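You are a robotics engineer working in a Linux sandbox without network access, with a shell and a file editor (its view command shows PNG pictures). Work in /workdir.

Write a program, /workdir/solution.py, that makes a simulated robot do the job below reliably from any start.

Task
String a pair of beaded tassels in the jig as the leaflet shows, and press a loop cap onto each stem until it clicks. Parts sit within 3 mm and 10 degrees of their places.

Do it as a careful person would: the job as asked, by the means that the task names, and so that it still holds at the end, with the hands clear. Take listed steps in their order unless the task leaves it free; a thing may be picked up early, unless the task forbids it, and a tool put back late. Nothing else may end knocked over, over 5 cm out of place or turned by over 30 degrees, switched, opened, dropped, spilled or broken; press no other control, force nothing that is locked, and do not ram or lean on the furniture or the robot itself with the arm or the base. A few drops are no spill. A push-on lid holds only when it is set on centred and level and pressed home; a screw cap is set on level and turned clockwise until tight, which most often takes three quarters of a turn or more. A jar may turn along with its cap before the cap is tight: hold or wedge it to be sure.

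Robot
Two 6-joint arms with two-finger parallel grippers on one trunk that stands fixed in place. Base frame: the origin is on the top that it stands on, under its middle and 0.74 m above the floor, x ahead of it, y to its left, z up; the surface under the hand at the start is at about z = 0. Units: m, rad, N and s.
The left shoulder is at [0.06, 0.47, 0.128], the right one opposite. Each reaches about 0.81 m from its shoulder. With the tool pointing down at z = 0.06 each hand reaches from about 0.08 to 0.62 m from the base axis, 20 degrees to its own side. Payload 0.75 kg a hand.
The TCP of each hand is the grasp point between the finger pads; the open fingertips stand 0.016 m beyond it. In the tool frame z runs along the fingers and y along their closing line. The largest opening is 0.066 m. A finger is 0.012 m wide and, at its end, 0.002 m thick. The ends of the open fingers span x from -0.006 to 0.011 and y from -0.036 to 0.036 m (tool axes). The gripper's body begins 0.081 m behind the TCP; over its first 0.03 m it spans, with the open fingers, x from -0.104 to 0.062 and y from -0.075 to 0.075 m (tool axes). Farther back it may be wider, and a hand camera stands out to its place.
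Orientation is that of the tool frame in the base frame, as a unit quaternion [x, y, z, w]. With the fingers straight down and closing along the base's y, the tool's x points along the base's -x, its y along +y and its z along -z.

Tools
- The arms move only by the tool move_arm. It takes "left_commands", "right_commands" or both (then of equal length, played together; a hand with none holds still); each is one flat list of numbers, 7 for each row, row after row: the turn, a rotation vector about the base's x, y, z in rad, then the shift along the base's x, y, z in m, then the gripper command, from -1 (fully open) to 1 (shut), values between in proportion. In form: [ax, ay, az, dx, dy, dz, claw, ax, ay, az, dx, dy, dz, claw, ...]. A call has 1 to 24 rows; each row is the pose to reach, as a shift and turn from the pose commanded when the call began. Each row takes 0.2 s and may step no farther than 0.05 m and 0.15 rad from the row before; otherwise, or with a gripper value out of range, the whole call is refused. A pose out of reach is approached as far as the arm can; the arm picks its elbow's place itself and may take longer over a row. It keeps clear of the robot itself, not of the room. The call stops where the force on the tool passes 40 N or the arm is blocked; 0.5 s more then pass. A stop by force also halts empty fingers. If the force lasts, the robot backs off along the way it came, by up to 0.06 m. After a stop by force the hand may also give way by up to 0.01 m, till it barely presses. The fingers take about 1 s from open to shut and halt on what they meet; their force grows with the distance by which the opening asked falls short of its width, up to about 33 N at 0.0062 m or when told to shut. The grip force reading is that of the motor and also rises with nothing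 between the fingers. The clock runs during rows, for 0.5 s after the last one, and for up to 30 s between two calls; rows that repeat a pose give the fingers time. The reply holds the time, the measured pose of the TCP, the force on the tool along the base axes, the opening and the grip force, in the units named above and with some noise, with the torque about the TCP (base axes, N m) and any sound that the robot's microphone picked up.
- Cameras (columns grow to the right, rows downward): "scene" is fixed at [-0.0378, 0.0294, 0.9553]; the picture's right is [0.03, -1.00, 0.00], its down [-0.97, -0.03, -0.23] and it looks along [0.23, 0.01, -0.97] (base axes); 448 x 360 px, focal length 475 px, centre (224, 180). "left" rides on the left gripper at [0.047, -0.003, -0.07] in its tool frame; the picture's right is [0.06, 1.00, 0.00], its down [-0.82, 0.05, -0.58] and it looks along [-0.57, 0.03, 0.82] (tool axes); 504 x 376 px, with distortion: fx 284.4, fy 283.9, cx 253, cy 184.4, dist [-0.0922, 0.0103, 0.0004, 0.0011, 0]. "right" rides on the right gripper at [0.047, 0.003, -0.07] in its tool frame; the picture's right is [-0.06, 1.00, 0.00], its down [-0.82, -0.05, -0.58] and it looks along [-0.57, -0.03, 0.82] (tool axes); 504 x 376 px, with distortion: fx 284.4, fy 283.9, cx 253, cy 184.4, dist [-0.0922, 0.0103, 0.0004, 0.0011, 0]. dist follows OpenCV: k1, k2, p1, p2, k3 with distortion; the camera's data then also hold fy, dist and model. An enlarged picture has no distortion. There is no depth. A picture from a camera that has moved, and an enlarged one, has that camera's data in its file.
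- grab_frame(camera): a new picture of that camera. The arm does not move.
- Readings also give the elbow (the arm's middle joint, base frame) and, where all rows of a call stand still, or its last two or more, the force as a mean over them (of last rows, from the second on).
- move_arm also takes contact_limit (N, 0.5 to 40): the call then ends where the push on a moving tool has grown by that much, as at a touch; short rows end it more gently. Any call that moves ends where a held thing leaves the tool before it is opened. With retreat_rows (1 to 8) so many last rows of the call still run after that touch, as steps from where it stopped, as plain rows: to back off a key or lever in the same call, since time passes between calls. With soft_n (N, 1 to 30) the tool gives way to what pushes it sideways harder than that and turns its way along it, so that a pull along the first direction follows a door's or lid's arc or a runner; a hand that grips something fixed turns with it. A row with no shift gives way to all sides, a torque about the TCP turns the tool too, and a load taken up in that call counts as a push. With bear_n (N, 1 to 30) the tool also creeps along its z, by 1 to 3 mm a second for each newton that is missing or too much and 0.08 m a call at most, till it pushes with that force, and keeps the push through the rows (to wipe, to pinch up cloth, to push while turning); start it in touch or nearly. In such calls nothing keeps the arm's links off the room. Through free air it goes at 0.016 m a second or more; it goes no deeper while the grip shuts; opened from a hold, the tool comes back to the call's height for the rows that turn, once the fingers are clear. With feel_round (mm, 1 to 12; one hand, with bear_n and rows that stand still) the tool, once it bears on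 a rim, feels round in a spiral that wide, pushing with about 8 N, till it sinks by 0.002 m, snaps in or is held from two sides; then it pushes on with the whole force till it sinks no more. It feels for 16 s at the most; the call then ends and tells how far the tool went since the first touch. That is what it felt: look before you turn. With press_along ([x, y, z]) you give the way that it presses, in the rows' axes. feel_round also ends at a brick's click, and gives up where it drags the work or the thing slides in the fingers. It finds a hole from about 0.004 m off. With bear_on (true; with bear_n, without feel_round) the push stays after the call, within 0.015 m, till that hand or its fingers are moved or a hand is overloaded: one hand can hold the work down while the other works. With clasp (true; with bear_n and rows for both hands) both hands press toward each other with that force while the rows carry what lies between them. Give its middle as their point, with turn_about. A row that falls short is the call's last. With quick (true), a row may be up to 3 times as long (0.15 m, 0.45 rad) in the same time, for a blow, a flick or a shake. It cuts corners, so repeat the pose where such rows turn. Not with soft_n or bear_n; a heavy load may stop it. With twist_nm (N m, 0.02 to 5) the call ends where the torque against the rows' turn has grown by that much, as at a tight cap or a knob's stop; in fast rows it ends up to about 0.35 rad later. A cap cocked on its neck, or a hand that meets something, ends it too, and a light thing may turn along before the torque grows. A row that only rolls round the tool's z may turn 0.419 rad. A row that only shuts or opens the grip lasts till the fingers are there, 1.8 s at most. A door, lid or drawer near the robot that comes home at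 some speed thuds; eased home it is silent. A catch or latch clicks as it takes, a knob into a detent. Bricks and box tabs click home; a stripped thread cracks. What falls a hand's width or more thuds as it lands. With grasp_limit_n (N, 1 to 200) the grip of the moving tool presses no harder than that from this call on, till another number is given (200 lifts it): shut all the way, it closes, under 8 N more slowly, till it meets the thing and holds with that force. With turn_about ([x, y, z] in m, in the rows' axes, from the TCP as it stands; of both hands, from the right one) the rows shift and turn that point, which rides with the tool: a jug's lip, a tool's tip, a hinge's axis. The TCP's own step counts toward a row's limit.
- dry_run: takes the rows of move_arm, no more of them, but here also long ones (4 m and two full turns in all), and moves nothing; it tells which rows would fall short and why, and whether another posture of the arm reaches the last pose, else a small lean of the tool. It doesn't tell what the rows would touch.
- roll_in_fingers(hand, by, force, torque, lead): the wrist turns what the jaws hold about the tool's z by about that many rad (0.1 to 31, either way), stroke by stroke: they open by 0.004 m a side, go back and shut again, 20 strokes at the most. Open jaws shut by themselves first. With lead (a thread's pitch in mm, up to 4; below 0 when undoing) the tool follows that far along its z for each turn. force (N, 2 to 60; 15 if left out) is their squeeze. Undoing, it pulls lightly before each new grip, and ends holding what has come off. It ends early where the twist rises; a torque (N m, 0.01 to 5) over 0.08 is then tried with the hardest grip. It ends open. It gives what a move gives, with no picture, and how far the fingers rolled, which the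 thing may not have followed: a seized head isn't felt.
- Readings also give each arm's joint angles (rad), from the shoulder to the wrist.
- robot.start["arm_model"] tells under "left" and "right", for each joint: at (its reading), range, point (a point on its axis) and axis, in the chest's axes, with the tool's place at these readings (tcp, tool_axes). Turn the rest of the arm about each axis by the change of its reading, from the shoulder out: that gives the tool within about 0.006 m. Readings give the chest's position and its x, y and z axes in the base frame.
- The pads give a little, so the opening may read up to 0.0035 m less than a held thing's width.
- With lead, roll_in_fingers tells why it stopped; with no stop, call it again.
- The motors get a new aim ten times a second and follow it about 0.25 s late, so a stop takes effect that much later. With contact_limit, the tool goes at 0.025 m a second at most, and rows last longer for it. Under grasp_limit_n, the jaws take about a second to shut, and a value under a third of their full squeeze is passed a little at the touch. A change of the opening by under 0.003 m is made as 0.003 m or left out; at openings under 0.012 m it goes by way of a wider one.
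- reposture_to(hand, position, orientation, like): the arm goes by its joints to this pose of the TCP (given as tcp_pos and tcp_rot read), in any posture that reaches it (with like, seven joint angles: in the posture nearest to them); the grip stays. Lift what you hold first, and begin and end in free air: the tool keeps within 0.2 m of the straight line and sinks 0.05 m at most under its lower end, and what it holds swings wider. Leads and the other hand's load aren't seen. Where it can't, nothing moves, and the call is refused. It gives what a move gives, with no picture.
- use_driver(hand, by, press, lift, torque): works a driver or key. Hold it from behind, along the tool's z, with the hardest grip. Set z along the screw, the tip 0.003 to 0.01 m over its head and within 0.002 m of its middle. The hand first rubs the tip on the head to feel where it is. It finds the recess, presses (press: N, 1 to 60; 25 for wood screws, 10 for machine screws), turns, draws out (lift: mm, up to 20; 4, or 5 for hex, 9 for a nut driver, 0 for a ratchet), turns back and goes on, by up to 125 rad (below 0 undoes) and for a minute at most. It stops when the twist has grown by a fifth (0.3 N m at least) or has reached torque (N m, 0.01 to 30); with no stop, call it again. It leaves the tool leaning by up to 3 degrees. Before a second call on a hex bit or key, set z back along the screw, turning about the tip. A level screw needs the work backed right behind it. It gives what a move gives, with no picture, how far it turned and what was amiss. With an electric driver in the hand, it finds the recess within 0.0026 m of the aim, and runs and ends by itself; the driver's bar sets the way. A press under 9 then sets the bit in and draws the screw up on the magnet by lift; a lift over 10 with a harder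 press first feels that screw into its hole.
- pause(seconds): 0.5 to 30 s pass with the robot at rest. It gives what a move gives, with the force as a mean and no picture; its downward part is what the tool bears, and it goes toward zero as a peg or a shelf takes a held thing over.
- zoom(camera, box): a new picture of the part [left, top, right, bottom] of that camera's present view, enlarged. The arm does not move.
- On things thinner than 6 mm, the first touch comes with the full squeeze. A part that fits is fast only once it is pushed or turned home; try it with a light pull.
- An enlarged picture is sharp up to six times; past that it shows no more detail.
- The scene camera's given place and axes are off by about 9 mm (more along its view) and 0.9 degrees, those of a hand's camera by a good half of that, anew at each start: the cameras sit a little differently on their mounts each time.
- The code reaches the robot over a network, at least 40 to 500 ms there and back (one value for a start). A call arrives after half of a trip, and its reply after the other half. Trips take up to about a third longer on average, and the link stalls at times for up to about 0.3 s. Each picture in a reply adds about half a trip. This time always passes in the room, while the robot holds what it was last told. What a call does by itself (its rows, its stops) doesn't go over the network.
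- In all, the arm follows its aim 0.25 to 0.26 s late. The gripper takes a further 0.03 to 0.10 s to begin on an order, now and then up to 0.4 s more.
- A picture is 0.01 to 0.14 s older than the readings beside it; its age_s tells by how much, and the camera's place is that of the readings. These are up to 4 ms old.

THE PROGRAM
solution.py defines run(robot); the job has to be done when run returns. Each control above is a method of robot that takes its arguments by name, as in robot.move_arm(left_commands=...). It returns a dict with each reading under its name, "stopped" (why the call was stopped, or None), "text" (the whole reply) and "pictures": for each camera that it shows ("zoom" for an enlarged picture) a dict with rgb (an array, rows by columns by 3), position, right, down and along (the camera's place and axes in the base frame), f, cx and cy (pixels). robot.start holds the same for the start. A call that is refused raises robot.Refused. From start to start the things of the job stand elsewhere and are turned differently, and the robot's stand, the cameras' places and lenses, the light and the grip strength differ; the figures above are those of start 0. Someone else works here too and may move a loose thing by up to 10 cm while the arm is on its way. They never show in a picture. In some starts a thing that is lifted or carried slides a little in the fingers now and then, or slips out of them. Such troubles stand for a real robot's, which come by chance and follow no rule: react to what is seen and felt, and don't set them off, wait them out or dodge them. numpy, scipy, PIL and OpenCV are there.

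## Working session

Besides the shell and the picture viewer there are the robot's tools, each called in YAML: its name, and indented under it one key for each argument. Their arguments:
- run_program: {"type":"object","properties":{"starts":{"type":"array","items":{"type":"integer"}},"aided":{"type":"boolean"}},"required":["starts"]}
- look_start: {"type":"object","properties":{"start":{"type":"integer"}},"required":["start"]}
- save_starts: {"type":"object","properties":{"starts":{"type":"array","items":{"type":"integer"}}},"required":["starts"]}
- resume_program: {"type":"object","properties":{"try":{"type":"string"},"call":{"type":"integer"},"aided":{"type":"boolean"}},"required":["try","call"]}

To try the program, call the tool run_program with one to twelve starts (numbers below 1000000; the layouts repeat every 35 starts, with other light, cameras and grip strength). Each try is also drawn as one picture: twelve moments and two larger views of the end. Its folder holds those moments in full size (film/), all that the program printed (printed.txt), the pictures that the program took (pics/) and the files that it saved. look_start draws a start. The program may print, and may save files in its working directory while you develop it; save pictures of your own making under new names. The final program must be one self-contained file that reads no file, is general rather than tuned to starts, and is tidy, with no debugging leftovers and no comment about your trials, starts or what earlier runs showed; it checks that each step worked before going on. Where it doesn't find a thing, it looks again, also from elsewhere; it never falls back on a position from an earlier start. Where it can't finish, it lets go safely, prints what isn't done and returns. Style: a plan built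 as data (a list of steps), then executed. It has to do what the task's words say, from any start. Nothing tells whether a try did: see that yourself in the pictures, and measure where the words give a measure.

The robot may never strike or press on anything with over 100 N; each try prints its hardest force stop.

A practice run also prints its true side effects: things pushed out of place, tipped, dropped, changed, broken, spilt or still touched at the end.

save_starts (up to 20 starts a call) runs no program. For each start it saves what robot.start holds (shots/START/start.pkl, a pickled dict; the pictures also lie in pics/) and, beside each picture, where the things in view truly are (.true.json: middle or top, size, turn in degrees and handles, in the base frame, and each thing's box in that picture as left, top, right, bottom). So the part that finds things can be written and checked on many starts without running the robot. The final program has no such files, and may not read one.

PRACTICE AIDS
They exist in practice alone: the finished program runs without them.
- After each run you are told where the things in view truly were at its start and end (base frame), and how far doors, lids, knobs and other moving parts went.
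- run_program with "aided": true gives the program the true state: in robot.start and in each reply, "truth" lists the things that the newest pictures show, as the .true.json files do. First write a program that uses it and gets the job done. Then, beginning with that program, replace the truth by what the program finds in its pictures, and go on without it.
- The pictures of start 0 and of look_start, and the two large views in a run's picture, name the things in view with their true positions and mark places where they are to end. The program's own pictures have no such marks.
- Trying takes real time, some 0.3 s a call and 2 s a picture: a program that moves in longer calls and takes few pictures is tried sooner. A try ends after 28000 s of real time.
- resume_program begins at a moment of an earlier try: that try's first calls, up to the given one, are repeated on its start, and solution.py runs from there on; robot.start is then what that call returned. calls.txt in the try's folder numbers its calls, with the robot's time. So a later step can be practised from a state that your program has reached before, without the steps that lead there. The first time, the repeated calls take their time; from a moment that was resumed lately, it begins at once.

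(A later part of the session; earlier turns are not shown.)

```bash
cd /workdir && cat src/c_fit.py src/c_things.py
```

```text
# ---------------------------------------------------------------- fitting shapes to pictures

Pose = namedtuple("Pose", "position axes")
# score: the share of a shape's edges that were found; evidence: how many more than chance would give.
Fit = namedtuple("Fit", "position axes score evidence doubt")
CHANCE = 0.25


def circle(radius, z=0.0, lean=0.0, least=-2.0, count=16, x=0.0):
    """A rim, in mm, that shows where the camera's direction meets its leaning normal by least."""
    out = heading(np.arange(count) * 2 * np.pi / count)
    return np.c_[(out * radius + [x, 0, z]) * MM, np.cross(UP, out),
                 UP * np.cos(lean * DEG) + out * np.sin(lean * DEG), np.full(count, least), np.zeros(count)]


def upturned(edges):
    return edges * ([1, -1, -1] * 3 + [1, 1])


def revolved(profile):
    """Points of a convex body turned from a profile of radii and heights in mm."""
    return np.vstack([circle(radius, z, count=36)[:, :3] for radius, z in profile])


def arc(radius, height, first, last, middle=0.0):
    angles = np.linspace(first, last, 2 + int((last - first) / 11)) * DEG
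    return list(zip(radius * np.cos(angles), middle + height * np.sin(angles)))


class Shape:
    """Convex bodies, which show by their outlines, and edges.

    An edge's row holds a point, the tangent, a normal, how much that must face the camera,
    and the radius of the wire whose side it is."""

    def __init__(self, bodies, edges=(), spacing=1.2 * MM):
        self.bodies, self.edges, self.spacing = bodies, np.vstack([np.zeros((0, 11)), *edges]), spacing
        self.points = np.vstack([*bodies, self.edges[:, :3]])
        self.extent, self.radius = norm(self.points).max(), norm(self.points[:, :2]).max()

    def outline(self, pose, view):
        """Points on the edges that a view shows, and their normals in its picture."""
        edges = self.edges
        points = pose.position + edges[:, :3] @ pose.axes.T
        rays, tangents = unit(view.position - points), edges[:, 3:6] @ pose.axes.T
        points = points + unit(np.cross(tangents, rays)) * edges[:, 10:]
        shown = np.sum(rays * (edges[:, 6:9] @ pose.axes.T), 1) > edges[:, 9]
        points, tangents = [points[shown]], [tangents[shown]]
        for body in self.bodies:
            body = pose.position + body @ pose.axes.T
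            hull = cv2.convexHull(view.pixels(body).astype(np.float32), returnPoints=False)[:, 0]
            loop = body[np.r_[hull, hull[0]]]
            steps = np.diff(loop, axis=0)
            way = np.r_[0, np.cumsum(norm(np.cross(steps, unit(loop[1:] - view.position))))]
            marks = np.arange(self.spacing / 2, way[-1], self.spacing)
            points.append(np.stack([np.interp(marks, way, column) for column in loop.T], 1))
            tangents.append(steps[np.searchsorted(way, marks) - 1])
        points, tangents = np.vstack(points), np.vstack(tangents)
        flat = np.einsum("nij,nj->ni", view.shift_rates(points), tangents)
        return points, unit(flat[:, ::-1] * [1, -1])


def patch(view, point, radius, held=False):
    """The surroundings of a point as a view of their own, with a field of their edges.

    The field holds the cosine and sine of twice each edge's direction, times its strength."""
    own, along = copy.copy(view), unit(point - view.position)
    distance, right = norm(point - view.position), unit(np.cross(view.axes[:, 1], along))
    sharpness = view.f / view.depth(point)
    own.scale = min(1.6 * sharpness, 6 / MM, 200 / radius)
    size = 2 * int(radius * own.scale) + 1
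    own.axes, own.f = np.c_[right, np.cross(along, right), along], own.scale * distance
    own.centre, own.point, own.held = np.full(2, size // 2, float), point, held
    warp = view.lens() @ view.axes.T @ own.axes @ np.linalg.inv(own.lens())
    flags = cv2.INTER_CUBIC | cv2.WARP_INVERSE_MAP
    smooth = cv2.GaussianBlur(view.rgb, (0, 0), max(0.3, 0.4 * sharpness / own.scale))
    own.rgb = cv2.warpPerspective(smooth, warp, (size, size), flags=flags, borderMode=cv2.BORDER_REPLICATE)
    free = np.ones(view.rgb.shape[:2], np.uint8) if held else view.free(0.7 * MM)
    own.open = cv2.warpPerspective(free, warp, (size, size), flags=cv2.WARP_INVERSE_MAP)
    channels = np.float32([[0.33, 0.34, 0.33], [1, -1, 0], [0.5, 0.5, -1]])
    tones = cv2.GaussianBlur(cv2.transform(np.log(own.rgb + np.float32(25)), channels), (0, 0), 1.0)
    dx, dy = (cv2.Sobel(tones, cv2.CV_32F, *order, scale=1 / 8) for order in ((1, 0), (0, 1)))
    twice = np.dstack([(dx * dx - dy * dy).sum(2), 2 * (dx * dy).sum(2)])
    strength, angle = np.sqrt(norm(twice)), np.arctan2(twice[..., 1], twice[..., 0]) / 2
    here = np.indices((size, size))[::-1].transpose(1, 2, 0)
    step = np.dstack([np.cos(angle), np.sin(angle)])
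    crest = (strength >= sample(strength, here + step)) & (strength >= sample(strength, here - step))
    weight = crest * own.open * strength ** 2 / (strength ** 2 + 0.014 ** 2) * np.abs(step).max(2)
    own.field = (unit(twice) * weight[..., None]).astype(np.float32)
    return own


def nearest_edges(view, pixels, normals, width):
    """For each pixel: how far along its normal a like edge lies, and how surely there is one."""
    offsets = np.linspace(-2.5, 2.5, 2 * int(2.5 * width + 2) + 1) * width
    found = sample(view.field, pixels[:, None] + offsets[:, None] * normals[:, None])
    twice = np.c_[normals[:, 0] ** 2 - normals[:, 1] ** 2, 2 * normals[:, 0] * normals[:, 1]]
    likeness = np.maximum(np.einsum("nki,ni->nk", found, twice), 0) ** 3 / (np.sum(found ** 2, -1) + 1e-6)
    likeness *= np.exp(-0.5 * (offsets / width) ** 2) * (offsets[1] - offsets[0])
    total = likeness.sum(1)
    return likeness @ offsets / (total + 1e-6), np.minimum(total, 1)


def fit(shape, guess, patches, widths=(1.2, 0.8, 0.6, 0.4, 0.3, 0.25, 0.25), leeway=(4 * MM, 20 * DEG), pivot=0.0):
    """Draws a shape onto the edges in the patches, looking for them within each width (mm) in turn.

    leeway tells how far the guess may be off, in shift at the height of the pivot and in turn."""
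    position, axes = guess[:2]
    spread = np.r_[np.broadcast_to(leeway[0], 3), np.broadcast_to(leeway[1], 3), [0.3 * MM] * 2 * len(patches)]
    slips = np.zeros((len(patches), 2))
    for width in widths:
        strayed = np.r_[position - guess.position, turn_of(axes @ guess.axes.T), slips.ravel()]
        strayed[:3] += (axes[:, 2] - guess.axes[:, 2]) * pivot
        prior = np.eye(len(spread))
        prior[:3, 3:6] = np.cross(np.eye(3), axes[:, 2] * pivot).T
        rows, values, found, sought = [prior / spread[:, None]], [-strayed / spread], 0, 1e-6
        for n, view in enumerate(patches):
            points, normals = shape.outline(Pose(position, axes), view)
            pixels = view.pixels(points) + slips[n] * view.scale
            reach = max(width * MM * view.scale, 1.0)
            offsets, surety = nearest_edges(view, pixels, normals, reach)
            rates = np.einsum("ni,nij->nj", normals, view.shift_rates(points))
            row = np.zeros((len(points), len(spread)))
            row[:, :6] = np.c_[rates, np.cross(points - position, rates)]
            row[:, 6 + 2 * n:8 + 2 * n] = normals * view.scale
            weight = np.sqrt(surety) / reach
            rows.append(row * weight[:, None])
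            values.append(1.2 * offsets * weight)
            found += surety.sum()
            sought += np.maximum(sample(view.open, pixels[None]), 0.3).sum()
        rows = np.vstack(rows)
        doubt = np.linalg.inv(rows.T @ rows)
        step = doubt @ (rows.T @ np.concatenate(values))
        position, axes, slips = position + step[:3], turn(step[3:6]) @ axes, slips + step[6:].reshape(-1, 2)
    return Fit(position, axes, found / sought, found - CHANCE * sought, np.sqrt(np.diag(doubt)[:6]))


def distinct(orientations, scores, keep):
    """The rows of the best few orientations whose z axes lie well apart."""
    rows = []
    for i in np.argsort(-scores):
        if len(rows) < keep and all(orientations[i][:, 2] @ orientations[j][:, 2] < 0.95 for j in rows):
            rows.append(i)
    return rows


def search(shape, patches, orientations, leeway, keep=5, offsets=0.0):
    """The likeliest poses near the point that the patches surround, each orientation with its offset from it."""
    centres = patches[0].point + np.broadcast_to(offsets, (len(orientations), 3))
    shifts = grid(*[np.linspace(-reach, reach, 1 + 2 * min(10, int(reach / (0.6 * MM)))) for reach in leeway])
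    scores = np.zeros((len(orientations), len(shifts)))
    for view in patches:
        shrink = min(1.0, 2.5 / MM / view.scale, 50 / (shape.extent * view.scale))
        field = cv2.resize(cv2.GaussianBlur(view.field, (0, 0), 1.2 / shrink), None, fx=shrink, fy=shrink)
        half = int(1.3 * shape.extent * view.scale * shrink) + 2
        field = cv2.copyMakeBorder(field, half, half, half, half, cv2.BORDER_CONSTANT)
        for row, centre, axes in zip(scores, centres, orientations):
            points, normals = shape.outline(Pose(centre, axes), view)
            spots = np.clip(np.round((view.pixels(points) - view.pixels(centre)) * shrink), -half, half)
            template = np.zeros((2 * half + 1, 2 * half + 1, 2), np.float32)
            np.add.at(template, tuple((half + spots.astype(int)).T[::-1]),
                      np.c_[normals[:, 0] ** 2 - normals[:, 1] ** 2, 2 * normals[:, 0] * normals[:, 1]])
            places = ((view.pixels(centre + shifts) + 0.5) * shrink - 0.5)[None]
            matches = sample(cv2.matchTemplate(field, template, cv2.TM_CCORR), places)[0]
            row += matches / shrink / np.sqrt(len(points))
    return [Pose(centres[i] + shifts[scores[i].argmax()], orientations[i])
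            for i in distinct(orientations, scores.max(1), keep)]


def best_fit(shape, guesses, patches, **options):
    return max((fit(shape, guess, patches, **options) for guess in guesses), key=lambda found: found.evidence)


def search_rims(shape, found, patches, keep=4):
    """Poses of a bead, with its middle where it was found, that are turned so that its rims show best."""
    orientations, scores = found.axes @ directions(4000, 0), 0
    points, tangents, normals = (shape.edges[:, i:i + 3] @ orientations.transpose(0, 2, 1) for i in (0, 3, 6))
    for view in patches:
        middle, blur = fit(shape, found, [view], (0.6, 0.4, 0.3)).position, max(0.3 * MM * view.scale, 0.8)
        x, y = np.moveaxis(unit(tangents @ view.axes[:, :2]), -1, 0)
        field = sample(cv2.GaussianBlur(view.field, (0, 0), blur) * blur * 2.5, view.pixels(middle + points))
        likeness = field[..., 0] * (y * y - x * x) - field[..., 1] * 2 * x * y
        scores += np.sum((likeness - CHANCE / 2) * (normals @ unit(view.position - middle) > shape.edges[:, 9]), 1)
    return [Pose(found.position, orientations[i]) for i in distinct(orientations, scores, keep)]


def directions(count, lowest=-1.0):
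    """Orientations whose z axes spread evenly from straight up down to a height of lowest."""
    z = np.linspace(1, lowest, count)
    return swing(UP, heading(np.arange(count) * 2.39996) * np.sqrt(1 - z ** 2)[:, None] + UP * z[:, None])


# ---------------------------------------------------------------- the things

def bore(z, depth=1.2):
    """The rims of the countersunk hole in a top face."""
    return [circle(3.1, z, 0, 0.15), circle(1.9, z - depth, -15, 0.6)]


def bead(profile, edges):
    """A shape with two like ends, from its upper half."""
    return Shape([revolved(profile + [(r, -z) for r, z in profile])], edges + [upturned(e) for e in edges])


def wire(edges, thickness):
    """Both sides of a wire that runs along some edges."""
    return [edges + np.eye(11)[10] * side * thickness / 2 * MM for side in (-1, 1)]


def standing(ring, z):
    """A flat ring set up in the plane of x and z, without the part that is sunk in its holder."""
    ring = ring[:, [0, 2, 1, 3, 5, 4, 6, 8, 7, 9, 10]]
    return ring[ring[:, 2] > 0.8 * ring[:, 2].min()] + np.eye(11)[2] * z


def rod(length):
    """The end of a stem, with its origin at the tip, which counts more than its sides."""
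    end = revolved(arc(1.2, 1.2, -90, 90, -1.2))
    return Shape([np.vstack([end, end - UP * length]), end, end], spacing=0.4 * MM)


def block(size, edges=()):
    """A box with its origin in the middle of its top."""
    corners = np.array([(1, 1, 0), (-1, 1, 0), (-1, -1, 0), (1, -1, 0)]) * size / 2
    rim = [[*(a + (b - a) * share), *unit(b - a), *UP, 0, 0]
           for a, b in zip(corners, np.roll(corners, 1, 0)) for share in np.linspace(0.05, 0.95, 25)]
    return Shape([np.vstack([corners, corners - UP * size[2]])], [np.array(rim), *edges], 8 * MM)


BOARD_SIZE, PIN_PITCH, PIN_TOP = np.array([164, 164, 8]) * MM, 56 * MM, 15 * MM
JIG_SIZE, SOCKET_OFFSET = np.array([170, 70, 40]) * MM, 50 * MM
LEAFLET_SIZE = np.array([0.3, 0.42, 0.31])
TASSEL_LENGTH, SOCKET_DEPTH, CAP_DEPTH, LOOP_HEIGHT = 164 * MM, 26 * MM, 7.4 * MM, 11.4 * MM

BOARD = block(BOARD_SIZE)
JIG = block(JIG_SIZE, [circle(radius, 1.5, 0, 0, 24, x) for radius in (14.4, 17.2) for x in (-50, 50)])
SOCKET = Shape([], [circle(radius, 1.5, 0, 0, 48) for radius in (14.4, 17.2)])
TASSEL = Shape([revolved([(13, -31), (11.5, 10)]), revolved([(8.8, 17), (11.3, 24.4), (10, 31.2)]),
                revolved([(1.2, 43), (1.2, 132.2), (0.6, 133)])], [circle(10, 31.2, 20, 0)], 2 * MM)
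BELL = Shape([revolved([(12.8, -7.3), (12.6, -3.8), (12.1, -0.9), (11.3, 1.6), (10.1, 3.8), (8.6, 5.7), (6, 7.8)])],
             [*bore(7.8, 1.5), upturned(circle(12.8, 5.7, 45, 0.72, 32)), upturned(circle(1.9, -6, 0, 0.7))])
BALL = bead(arc(13, 12.2, 0, 70), bore(11.3))
SPACER = bead([(9.6, 0), (8.9, 3.9), (3.1, 4.6)], bore(4.6) + [circle(8.9, 3.9, 50, -0.3, 32)])
DRUM = bead([(10.2, 6), (7, 11)], bore(11) + [circle(7, 11, 25, -0.1, 24), *wire(circle(10, 6, 80, 0.1, 24), 1)])
PEARL = bead(arc(8.5, 8.5, 0, 55.5), bore(7) + [circle(4.8, 7, 15, 0.1)])
CAP = Shape([revolved([(6.1, -7), (6.4, -6.5), (6.4, 3.8), (4, 7)])],
            [circle(4, 7, 20, 0.1), upturned(circle(6.2, 7, 45, 0.72, 24)), upturned(circle(2.5, 7, 0, 0.2))])
LOOPED_CAP = Shape(CAP.bodies, [CAP.edges, *wire(standing(circle(4.1, count=24), LOOP_HEIGHT), 1.8)])

# width: across the jaws; hold: how far up its axis it is gripped; foot: how far its lower face lies under
# its origin; rise: how much it adds to the string; span: how far it reaches from its origin.
Kind = namedtuple("Kind", "name colour shape width hold foot rise span two_ended")
KINDS = {name: Kind(name, colour, shape, *np.multiply(sizes, MM), two_ended)
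         for name, colour, shape, sizes, two_ended in [
             ("tassel", "pink", TASSEL, (2.4, 87, 31, 62.2, 133), False),
             ("bell cap", "brass", BELL, (25, -3, 8, 15.8, 15), False),
             ("silk ball", "pink", BALL, (26, 0, 11.3, 22.6, 13), True),
             ("stone spacer", "plain", SPACER, (18.5, 0, 4.5, 9, 10), True),
             ("drum bead", "green", DRUM, (20.5, 0, 11, 22, 13), True),
             ("pearl", "plain", PEARL, (17, 0, 7, 14, 9), True),
             ("loop cap", "brass", CAP, (12.8, 0, 7, 0, 17), False),
             ("spare bead", "other", BALL, (26, 0, 11.5, 23, 13), True)]}


def shows_flat(view, ball):
    """Tells whether a view shows the rim of a silk ball's flat underside on the end that a pose has up."""
    spokes = heading(np.arange(192) * 2 * np.pi / 192)[:, None] * np.arange(4.9, 7.45, 0.1)[:, None] * MM
    pixels = view.pixels(ball.position + (spokes + UP * KINDS["silk ball"].foot) @ ball.axes.T)
    tones = np.log(sample(np.float32(view.rgb).mean(2), pixels) + 25).reshape(16, 12, -1).mean(1)
    tones = ndimage.uniform_filter1d(tones, 3)
    steps = tones[:, 12:-6] - tones[:, 6:-12] - (tones[:, 18:] - tones[:, :-18]) / 3
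    facing = angle_between(ball.axes[:, 2], view.position - ball.position) < 35 * DEG
    return facing and np.median(np.abs(steps), 0).max() > 0.022


def tints(rgb):
    """Lightness, red over green and green over blue, as logarithms."""
    r, g, b = np.moveaxis(np.log(rgb + np.float32(4)), -1, 0)
    return np.stack([(r + g + b) / 3 - np.log(124), r - g, g - b], -1)


def colour_masks(tint):
    red, yellow = tint[..., 1], tint[..., 2]
    masks = {"pink": (red > 0.5) & (yellow < -0.1), "green": (red < -0.25) & (yellow > 0),
             "brass": (np.abs(red - 0.2) < 0.25) & (yellow > 0.5)}
    masks["other"] = (np.hypot(red, yellow) > 0.55) & ~np.any(list(masks.values()), 0)
    return masks


def table_colour(colours):
    tint = norm(tints(colours)[:, 1:])
    return np.median(colours[tint <= np.percentile(tint, 40)], axis=0) + 1


def colour_at(view, grey, centre, radius):
    """The name of the colour that prevails round a point, given how the camera sees grey."""
    spots = centre + radius * grid(*[np.linspace(-0.5, 0.5, 12)] * 2) @ view.axes.T[:2]
    masks = colour_masks(tints(sample(view.rgb, view.pixels(spots[None]))[0] * (120 / grey)))
    shown = view.shows(spots, 0)
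    counts = {"plain": 0.3 * max(shown.sum(), 30), **{colour: mask[shown].sum() for colour, mask in masks.items()}}
    return max(counts, key=counts.get)
```

```bash
cd /workdir && cat src/c_u_scene.py src/d_arm.py src/e_room.py
```

```text
# ---------------------------------------------------------------- the table from above

class Overview:
    """What several views agree on at one height, as a picture from above with the table made grey."""

    def __init__(self, views, z, pitch):
        self.z, self.pitch, self.corner = z, pitch, np.array([-0.08, -0.56])
        self.size = int(0.66 / pitch), int(1.12 / pitch)
        self.ground = self.points(np.indices(self.size).transpose(1, 2, 0))
        self.layers = np.full((len(views), *self.size, 3), 255, np.uint8)
        for layer, view in zip(self.layers, views):
            pixels = view.pixels(self.ground)
            shown = (sample(view.free(3 * MM), pixels) > 0) & (norm(self.ground - view.position) < 0.48)
            colours = sample(view.rgb, pixels)[shown].astype(np.float32)
            if len(colours) > 100:
                layer[shown] = np.minimum(colours * 120 / table_colour(colours[::7]), 254)
        self.tint = tints(median_shown(self.layers, 120))

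    def points(self, cells):
        flat = self.corner + np.asarray(cells) * self.pitch
        return np.concatenate([flat, np.full_like(flat[..., :1], self.z)], -1)

    def at(self, image, points):
        cells = np.round((points[..., :2] - self.corner) / self.pitch).astype(int)
        return image[tuple(np.moveaxis(np.clip(cells, 0, np.subtract(self.size, 1)), -1, 0))]

    def disc(self, radius):
        return cv2.getStructuringElement(cv2.MORPH_ELLIPSE, (2 * round(radius / self.pitch) + 1,) * 2)

    def peaks(self, image, least, apart):
        """Cells of the highest points, best first."""
        top, cells = (image >= cv2.dilate(image, self.disc(apart))) & (image > least), []
        for cell in np.argwhere(top)[np.argsort(-image[top])]:
            if all(norm(cell - other) * self.pitch > apart for other in cells):
                cells.append(cell)
        return cells

    def wooden_blocks(self, size, dark):
        """Rough poses of light or dark wooden rectangles, best first."""
        red, yellow = self.tint[..., 1], self.tint[..., 2]
        wood = ((red > 0.1) & (red < 0.5) & (yellow > 0.05) & (yellow < 0.5)).astype(np.float32)
        wood *= np.where((red > yellow) == dark, 1, 0.4).astype(np.float32)
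        half = int(0.75 * size[0] / self.pitch)
        around = np.pad(np.indices((2 * half + 1,) * 2).transpose(1, 2, 0) - half, [(0, 0), (0, 0), (0, 1)])
        angles, scores = np.arange(0, 180, 4) * DEG, []
        for angle in angles:
            beyond = (np.abs(around @ about(2, angle) * self.pitch) - size / 2)[..., :2].max(2)
            inside, border = beyond < 0, (beyond >= 0) & (beyond < 12 * MM)
            scores.append(cv2.filter2D(wood, -1, np.float32(inside / inside.sum() - 0.7 * border / border.sum())))
        best, poses = np.argmax(scores, 0), []
        for cell in self.peaks(np.max(scores, 0), 0.2, 0.05):
            axes = about(2, angles[best[tuple(cell)]])
            near = box_distance(Box(self.points(cell), axes, size / 2), self.ground) < 30 * MM
            middle = np.average(self.ground[near], axis=0, weights=wood[near] ** 3)
            poses.append(Pose(np.r_[middle[:2], size[2]], axes))
        return poses

    def glints(self):
        """How much, in most views, the grey round a cell changes in every direction, as on a small plain thing."""
        layers = []
        for rgb in self.layers:
            tint = cv2.GaussianBlur(tints(rgb), (0, 0), 0.8 * MM / self.pitch)
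            shown = cv2.erode(np.float32(rgb[..., 0] < 255), self.disc(4 * MM))
            grey = cv2.erode(np.float32(norm(tint[..., 1:]) < 0.2), self.disc(1.5 * MM)) * shown
            dx, dy = (np.tanh(8 * slope * MM / self.pitch) * grey for slope in np.gradient(tint[..., 0]))
            xx, yy, xy = (cv2.GaussianBlur(a * b, (0, 0), 5 * MM / self.pitch) for a, b in ((dx, dx), (dy, dy), (dx, dy)))
            least = np.sqrt(np.maximum((xx + yy) / 2 - np.hypot((xx - yy) / 2, xy), 0))
            layers.append(np.where(cv2.erode(shown, self.disc(4 * MM)) > 0, np.minimum(least * 500, 254), 255))
        return cv2.GaussianBlur(median_shown(np.uint8(layers)[..., None], 0)[..., 0] / np.float32(100), (0, 0), 1)


def median_shown(layers, otherwise):
    """The median of some pictures, in which 255 stands for not shown."""
    count = (layers[..., :1] < 255).sum(0)
    middle = np.take_along_axis(np.sort(layers, axis=0), count[None] // 2 % len(layers), 0)[0]
    return np.where(count > 0, middle, otherwise).astype(np.uint8)


def best_views(views, points, count):
    """The views that show the most of some points, the nearest first."""
    shares = [view.shows(points).mean() for view in views]
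    ranked = sorted(zip(shares, views), key=lambda pair: norm(points.mean(0) - pair[1].position) - pair[0])
    return [view for share, view in ranked[:count] if share > 0.4]


def fit_block(shape, rough, views):
    near = best_views(views, rough.position + shape.edges[::5, :3] @ rough.axes.T, 6)
    if not near:
        return Fit(*rough, 0, 0, np.ones(6))
    patches = [patch(view, rough.position, 1.3 * shape.extent) for view in near]
    guesses = search(shape, patches, about(2, np.arange(-6, 7, 2) * DEG) @ rough.axes, [0.027, 0.027, 0.012], 2)
    return best_fit(shape, guesses, patches, widths=(3, 2, 2, 1.5, 1, 1, 0.7, 0.5), leeway=(5 * MM, 3 * DEG))


def find_jig(views):
    fits = [fit_block(JIG, rough, views) for rough in Overview(views, JIG_SIZE[2], 3 * MM).wooden_blocks(JIG_SIZE, True)[:4]]
    fits = [found for found in fits if found.score > 0.3]
    if not fits:
        raise Trouble("the jig is not to be seen")
    return max(fits, key=lambda found: found.score)


def find_boards(views):
    rough = Overview(views, BOARD_SIZE[2], 3 * MM).wooden_blocks(BOARD_SIZE, False)[:2]
    return [board for board in (fit_block(BOARD, pose, views) for pose in rough) if board.score > 0.25]


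def level(arms, views):
    """Turns and shifts each arm's frame till the table is at z = 0 and both agree on the jig."""
    boards = Overview(views, BOARD_SIZE[2], 3 * MM).wooden_blocks(BOARD_SIZE, False)[:2]
    jig, motions = find_jig(views), []
    for arm in arms:
        own = [view for view in views if view.kinematics is arm]
        board = min(boards, key=lambda pose: norm(pose.position - arm.shoulder), default=None)
        rows, values = [np.diag(np.repeat([1 / 0.02, 1 / 0.01], 3))], [np.zeros(6)]
        for shape, rough, top, weights in ((BOARD, board, BOARD_SIZE[2], UP), (JIG, jig, JIG_SIZE[2], np.ones(3))):
            found = rough and fit_block(shape, Pose(*rough[:2]), own)
            for corner in shape.bodies[0][:4] if found and found.score > 0.3 else ():
                seen, wanted = found.position + found.axes @ corner, rough.position + rough.axes @ corner
                rows.append(np.c_[np.cross(np.eye(3), seen).T, np.eye(3)] * weights[:, None] / MM)
                values.append((np.r_[wanted[:2], top] - seen) * weights / MM)
        motion = np.linalg.lstsq(np.vstack(rows), np.concatenate(values), rcond=None)[0]
        arm.carry(turn(motion[:3]), motion[3:])
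        motions.append(motion)
    for view in views:
        view.place()
    return np.mean(motions, 0)


Box = namedtuple("Box", "position axes half")


def box_distance(box, points):
    beyond = np.abs((points - box.position) @ box.axes) - box.half
    return norm(np.maximum(beyond, 0)) + np.minimum(beyond.max(-1), 0)


def solid(pose, size):
    return Box(pose.position - UP * size[2], pose.axes, size * [0.5, 0.5, 1])


def find_leaflet(features, overview):
    """The space of the leaflet and its stand: its plane from its features, its ends from its white foot."""
    points = features[features[:, 2] > 0.035]
    if len(points) < 12:
        raise Trouble("the leaflet is not to be seen")
    trios = points[np.random.default_rng(0).integers(len(points), size=(3000, 3))]
    normals = unit(np.cross(trios[:, 1] - trios[:, 0], trios[:, 2] - trios[:, 0]))
    on = np.abs(np.einsum("nki,ni->nk", points - trios[:, :1], normals)) < 4 * MM
    points = points[on[np.argmax(on.sum(1) * (np.abs(np.abs(normals[:, 2]) - 0.5) < 0.2))]]
    normal = np.linalg.svd(points - points.mean(0))[2][2]
    normal *= np.sign(normal[2])
    along = unit(np.cross(UP, normal))
    axes = np.c_[normal, along, np.cross(normal, along)]
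    foot = points.mean(0) - axes[:, 2] * points[:, 2].mean() / axes[2, 2]
    foot = foot + np.arange(-0.5, 0.5, 2 * MM)[:, None] * along
    light = overview.at(overview.tint[..., 0], foot[:, None] + np.arange(-16, 22, 2)[:, None] * MM * normal)
    white = np.clip(light[:, :10].max(1) - np.median(light[:, 12:], 1), 0, 0.3)
    middle = foot[ndimage.uniform_filter1d(white, round(LEAFLET_SIZE[1] / (2 * MM))).argmax()]
    return Box(middle + axes @ (LEAFLET_SIZE * [-0.5, 0, 0.5]), axes, LEAFLET_SIZE / 2 + [10 * MM, 8 * MM, 0])


def find_clutter(overview, blocks):
    """Distance from each cell to large things that are neither table nor one of the blocks."""
    odd = (norm(overview.tint[..., 1:]) > 0.3) | (overview.tint[..., 0] < -0.6)
    for box in blocks:
        odd &= box_distance(box, overview.ground * [1, 1, 0]) > 12 * MM
    odd = cv2.morphologyEx(odd.astype(np.uint8), cv2.MORPH_CLOSE, overview.disc(3 * MM))
    odd = cv2.morphologyEx(odd, cv2.MORPH_OPEN, overview.disc(19 * MM))
    return cv2.distanceTransform(1 - odd, cv2.DIST_L2, 5) * overview.pitch


# ---------------------------------------------------------------- arm control

WIDEST = 66 * MM
# How far each joint's aim has to lead before friction lets it follow.
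FRICTION = np.array([2.5, 12, 6.5, 1.5, 3, 3]) / 1000
STIFFNESS = np.array([43, 265, 227, 10.4, 37, 10.4])
# An upward force on the hand, in N, that friction alone does not explain.
TOUCH = 8


class Arm:
    """Moves one arm by its joints and takes its camera's pictures."""

    def __init__(self, robot, hand):
        self.robot, self.hand = robot, hand
        self.side = 1 if hand == "left" else -1
        self.kinematics, self.clicks, self.snags = Kinematics(robot.start, hand), [], []
        self.read(robot.start)
        self.camera = View(robot.start["pictures"][hand], self.kinematics, self.opening)
        self.grey = table_colour(self.camera.rgb[self.camera.free(3 * MM) > 0][::37].astype(float))
        self.distortion = robot.start["pictures"][hand]["dist"][0]
        self.aim, self.sag, self.slack = self.q.copy(), np.zeros(6), np.zeros(6)
        self.jaws, self.load = WIDEST, None

    def read(self, reply):
        """Takes in the readings, and notes where the hand is if a click was heard."""
        tool = Rotation.from_quat(reply[f"{self.hand}_tcp_rot"]).as_matrix()
        self.q = self.kinematics.read_posture(np.array(reply[f"{self.hand}_tcp_pos"]), tool)
        self.opening, self.support = reply[f"{self.hand}_opening"], reply[f"{self.hand}_contact_force"][2]
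        if any(sound in str(reply.get("heard")) for sound in ("snap", "click")):
            self.clicks.append(self.pose().position)

    def pose(self):
        return Pose(*self.kinematics.chain(self.q)[:2])

    def is_holding(self):
        return self.load is not None and self.opening > max(self.load[0].width / 3, 0.6 * MM)

    def check_load(self):
        if self.load and not self.is_holding():
            raise Trouble(f"the {self.load[0].name} has left the fingers")

    def spheres(self):
        """Spheres, in the tool's axes, that cover the hand and what it holds."""
        if self.load:
            return np.vstack([hand_spheres(self.opening), load_spheres(*self.load)])
        return hand_spheres(max(self.jaws, self.opening))

    def lead(self):
        return self.sag + FRICTION * self.slack

    def rows(self, route, pace=1.0):
        """Aims, row by row, that take the arm through the route's postures despite sag and friction."""
        posts, paces = [self.aim], []
        for here, goal in zip([self.q, *route], route):
            self.slack += (np.sign(goal - here) - self.slack) * np.minimum(np.abs(goal - here) / 0.002, 1)
            posts += [here + self.lead(), goal + self.lead()]
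            paces += [1.0, pace]
        posts = np.array(posts)
        tcp, tool = self.kinematics.read_chain(np.linspace(posts[:-1], posts[1:], 7))[:2]
        shift, twist = norm(np.diff(tcp, axis=0)), norm(np.diff(tool, axis=0).reshape(6, -1, 9)) / np.sqrt(2)
        cost = np.max([shift.max(0) / 0.0078, twist.max(0) / 0.0235, np.abs(np.diff(posts, axis=0)).max(1) / 0.22], 0)
        cost = np.r_[0, np.cumsum(cost / paces + 1e-6)]
        count = int(np.ceil(cost[-1] + 0.5))
        marks = cost[-1] * np.minimum(np.arange(1, count + 2) / (count - 0.5), 1)
        return list(np.array([np.interp(marks, cost, joint) for joint in posts.T]).T)

    def commands(self, rows):
        start, chain = self.kinematics.read_chain(self.aim), self.kinematics.read_chain(np.array(rows))
        claw = np.full(len(rows), np.clip(1 - 2 * self.jaws / WIDEST, -1, 1))
        return np.c_[turn_of(chain.tool @ start.tool.T), chain.tcp - start.tcp, claw].ravel().tolist()

    def line(self, goal):
        """Postures along the straight way from the present pose to another."""
        here = self.pose()
        shift, twist = goal.position - here.position, turn_of(goal.axes @ here.axes.T)
        count = 1 + int(max(norm(shift) / 0.012, norm(twist) / 0.1))
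        shares = np.arange(1, count + 1)[:, None] / count
        return list(self.kinematics.posture(here.position + shares * shift, turn(shares * twist) @ here.axes))

    def follow(self, route, pace=1.0):
        """Goes through free air."""
        follow_together({self: route}, pace)

    def lift(self, height, pace=0.5):
        """Goes straight up, as far as the arm can."""
        with contextlib.suppress(Halt):
            self.follow(self.line(shifted(self.pose(), UP * height)), pace)

    def glide(self, goal, pace):
        """Goes straight to a pose, perhaps in touch with something; returns why it was halted, or None."""
        return play({self: self.rows(self.line(goal), pace)})

    def settle(self, goal, point, tolerance, pace=0.25, tries=5):
        """Goes straight to a pose and mends it till a point of the tool is near enough to its place."""
        for _ in range(tries):
            self.follow(self.line(goal), pace)
            if norm(self.miss(goal, point) / tolerance) < 1 or self.support > 1.5 * TOUCH:
                break

    def miss(self, goal, point):
        here = self.pose()
        return here.position - goal.position + (here.axes - goal.axes) @ point

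    def push(self, goal, point, force):
        """Bears with a force on something that holds a point of the tool at its place in a pose."""
        q = self.kinematics.posture(*goal)
        chain = self.kinematics.chain(q)
        pivots = np.array([self.kinematics.shoulder] * 2 + [chain.elbow] + [chain.wrist] * 3)
        give = np.cross(chain.axes, goal.position + goal.axes @ point - pivots) @ force / STIFFNESS
        aim = q + self.sag + give + FRICTION * np.tanh(give / 0.004)
        return play({self: list(np.linspace(self.aim, aim, 3)[1:])})

    def set_jaws(self, width, **options):
        self.jaws = width
        play({self: [self.aim]}, **options)

    def sight(self, q):
        """The view that the camera would have in a posture."""
        view = copy.copy(self.camera)
        view.q, view.opening = q, self.opening
        view.place()
        return view

    def look(self):
        return View(self.robot.grab_frame(camera=self.hand)["pictures"][self.hand], self.kinematics, self.opening)

    def zoom(self, point, radius):
        """An enlarged view of a point's surroundings."""
        view, size = self.sight(self.q), np.array(self.camera.rgb.shape[1::-1])
        off = np.clip(view.pixels(point), 0, size) - view.centre
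        middle = view.centre + off * (1 + self.distortion * np.sum(np.square(off / view.f)))
        span = size * np.clip(2 * radius * view.f / max(view.depth(point), MM) / size[1], 1 / 6, 0.9)
        corner = np.clip(middle - span / 2, 0, size - span)
        reply = self.robot.zoom(camera=self.hand, box=[int(v) for v in (*corner, *(corner + span))])
        return View(reply["pictures"]["zoom"], self.kinematics, self.opening)


def play(rows, **options):
    """Plays rows of aims on one arm or both; returns why they were halted, or None."""
    count = max(map(len, rows.values()))
    rows = {arm: own + [own[-1]] * (count - len(own)) for arm, own in rows.items()}
    for first in range(0, count, 24):
        batch = {arm: own[first:first + 24] for arm, own in rows.items()}
        lists = {f"{arm.hand}_commands": arm.commands(own) for arm, own in batch.items()}
        robot = next(iter(rows)).robot
        try:
            reply = robot.move_arm(**lists, **options)
        except robot.Refused as refusal:
            raise Trouble(f"a move was refused: {refusal}") from refusal
        halt = reply["stopped"] or next((line for line in reply["text"].splitlines() if "out of reach" in line), None)
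        for arm, own in batch.items():
            arm.read(reply)
            arm.aim = arm.q if halt else own[-1]
        if halt:
            return halt
    return None


def follow_together(routes, pace=1.0):
    """Takes one arm or both through free air, and learns their sag from where they come to rest."""
    halt = play({arm: arm.rows(route, pace) for arm, route in routes.items()})
    for arm, route in routes.items():
        arm.check_load()
        if halt:
            arm.snags.append(arm.q)
        else:
            arm.sag = arm.sag + (0.6 if len(route) == 1 and pace < 0.5 else 1) * (arm.aim - arm.q - arm.lead())
    if halt:
        raise Halt(f"a move was halted ({halt})")


# ---------------------------------------------------------------- keeping clear

def finger_spheres():
    rows = []
    for back in (1, 5, 11, 19, 30, 46, 66, 82):
        radius = min(0.75 + 0.21 * back, 14)
        rows += [(x, radius, 15.8 - back, radius + 0.08 * back)
                 for x in np.linspace(-1 - 0.41 * back + radius, 8.7 + 0.3 * back - radius, 3)]
    return np.array(rows) * MM


# Spheres (x, y, z, radius) that cover the hand in the tool's axes, each with a margin.
FINGER_SPHERES = finger_spheres()
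BODY_SPHERES = np.array([(x, y, -90, 22) for x in (-10, 10) for y in (-62, -32, 0, 32, 62)]
                        + [(53, 0, -86, 24), (36, 0, -104, 28), (-70, 0, -118, 34), (-102, 0, -118, 36)]
                        + [(0, 0, z, 52) for z in (-130, -165, -200)]) * MM
# Upright cylinders (x, y, radius, top): the robot's mast and the arms' feet.
ROBOT_COLUMNS = [(0.01, 0, 0.06, 1.0), (0.06, 0.47, 0.092, 0.2), (0.06, -0.47, 0.092, 0.2),
                 (0.06, 0.47, 0.11, 0.025), (0.06, -0.47, 0.11, 0.025)]
CLUTTER_HEIGHT = 40 * MM


def hand_spheres(opening):
    fingers = [(FINGER_SPHERES + [0, opening / 2, 0, 0]) * [1, side, 1, 1] for side in (-1, 1)]
    return np.vstack([*fingers, BODY_SPHERES])


class Obstacles:
    """What an arm has to keep clear of at one moment."""

    def __init__(self, room, arm, columns):
        self.room, self.kinematics, self.snags = room, arm.kinematics, arm.snags
        self.boxes, self.columns = room.boxes(), np.array(columns, np.float32)

    def distance(self, points):
        x, y, z = np.moveaxis(points.astype(np.float32)[..., None], -2, 0)
        aside = np.hypot(x - self.columns[:, 0], y - self.columns[:, 1]) - self.columns[:, 2]
        above = z - self.columns[:, 3]
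        least = (np.hypot(np.maximum(aside, 0), np.maximum(above, 0)) + np.minimum(np.maximum(aside, above), 0)).min(-1)
        clutter = np.hypot(self.room.overview.at(self.room.clutter, points), np.maximum(z[..., 0] - CLUTTER_HEIGHT, 0))
        return np.min([least, clutter, z[..., 0]] + [box_distance(box, points) for box in self.boxes], 0)

    def clearance(self, q, spheres):
        """For each posture, the least gap round the hand's spheres and the forearm; none near a snag."""
        chain = self.kinematics.chain(q)
        hand = chain.tcp[:, None] + spheres[:, :3] @ chain.tool.transpose(0, 2, 1)
        forearm = np.linspace(chain.wrist, chain.elbow, 6, axis=1)[:, 1:]
        gaps = self.distance(np.concatenate([hand, forearm], 1)) - np.r_[spheres[:, 3], [0.055] * 5]
        return np.min([gaps.min(1)] + [0.06 * (norm(q - snag) - 0.3) for snag in self.snags], 0)

    def strain(self, q):
        """A cost that grows near the ends of the joints' useful ranges, and is endless beyond them."""
        lowest = np.maximum(self.kinematics.limits[:, 0] + 0.08, [-2, -9, 0.62, -9, 0.25, -9])
        spare = np.minimum(q - lowest, np.minimum(self.kinematics.limits[:, 1] - 0.06, [2, 9, 9, 9, 9, 9]) - q)
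        return np.where(spare.min(-1) > 0, np.sum((0.12 / (np.abs(spare) + 0.04)) ** 2, -1), np.inf)

    def route(self, start, goal, spheres, margin=12 * MM):
        """Postures by which to reach a goal: the shortest clear way through some raised postures."""
        ends, chance = self.kinematics.chain(np.array([start, goal])), np.random.default_rng(0)
        posts = [np.array([start, goal])]
        between = start + np.linspace(0, 1, 5)[:, None] * (goal - start)
        for rise, stray in ((0.01, 0.03), (0.025, 0.08), (0.04, 0.2), (0.07, 0.2), (0.11, 0.2), (0.18, 0.2)):
            for strayed in (between, *between + stray * chance.normal(size=(4, 5, 6)) * [1, 1, 1, 1.5, 1.5, 2]):
                chain = self.kinematics.chain(strayed)
                posts.append(self.kinematics.posture(chain.tcp + UP * rise, chain.tool))
        posts = np.vstack(posts)
        gaps = self.clearance(posts, spheres)

        def is_clear(q, gap):
            away = norm(self.kinematics.chain(q).tcp[:, None] - ends.tcp)
            return gap > np.minimum(margin, (gaps[:2] - MM + margin * away / 0.12).min(1))

        posts = posts[(np.arange(len(posts)) < 2) | np.isfinite(self.strain(posts)) & is_clear(posts, gaps)]
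        tcp = self.kinematics.chain(posts).tcp
        lengths = np.hypot(norm(tcp[:, None] - tcp), 0.25 * norm(posts[:, None] - posts)) + 0.01
        checked = set()
        while True:
            before, path = dijkstra(lengths, indices=1, return_predecessors=True)[1], [0]
            while path[-1] > 1 or len(path) == 1:
                path.append(before[path[-1]])
            if path[-1] < 0:
                if margin > 4 * MM:
                    return self.route(start, goal, spheres, margin / 2)
                raise Trouble("there is no clear way")
            for a, b in set(zip(path, path[1:])) - checked:
                q = np.linspace(posts[a], posts[b], 2 + int(lengths[a, b] / 0.008))
                checked.add((a, b))
                if not is_clear(q, self.clearance(q, spheres)).all():
                    lengths[a, b] = lengths[b, a] = np.inf
                    break
            else:
                return list(posts[path[1:]])
```

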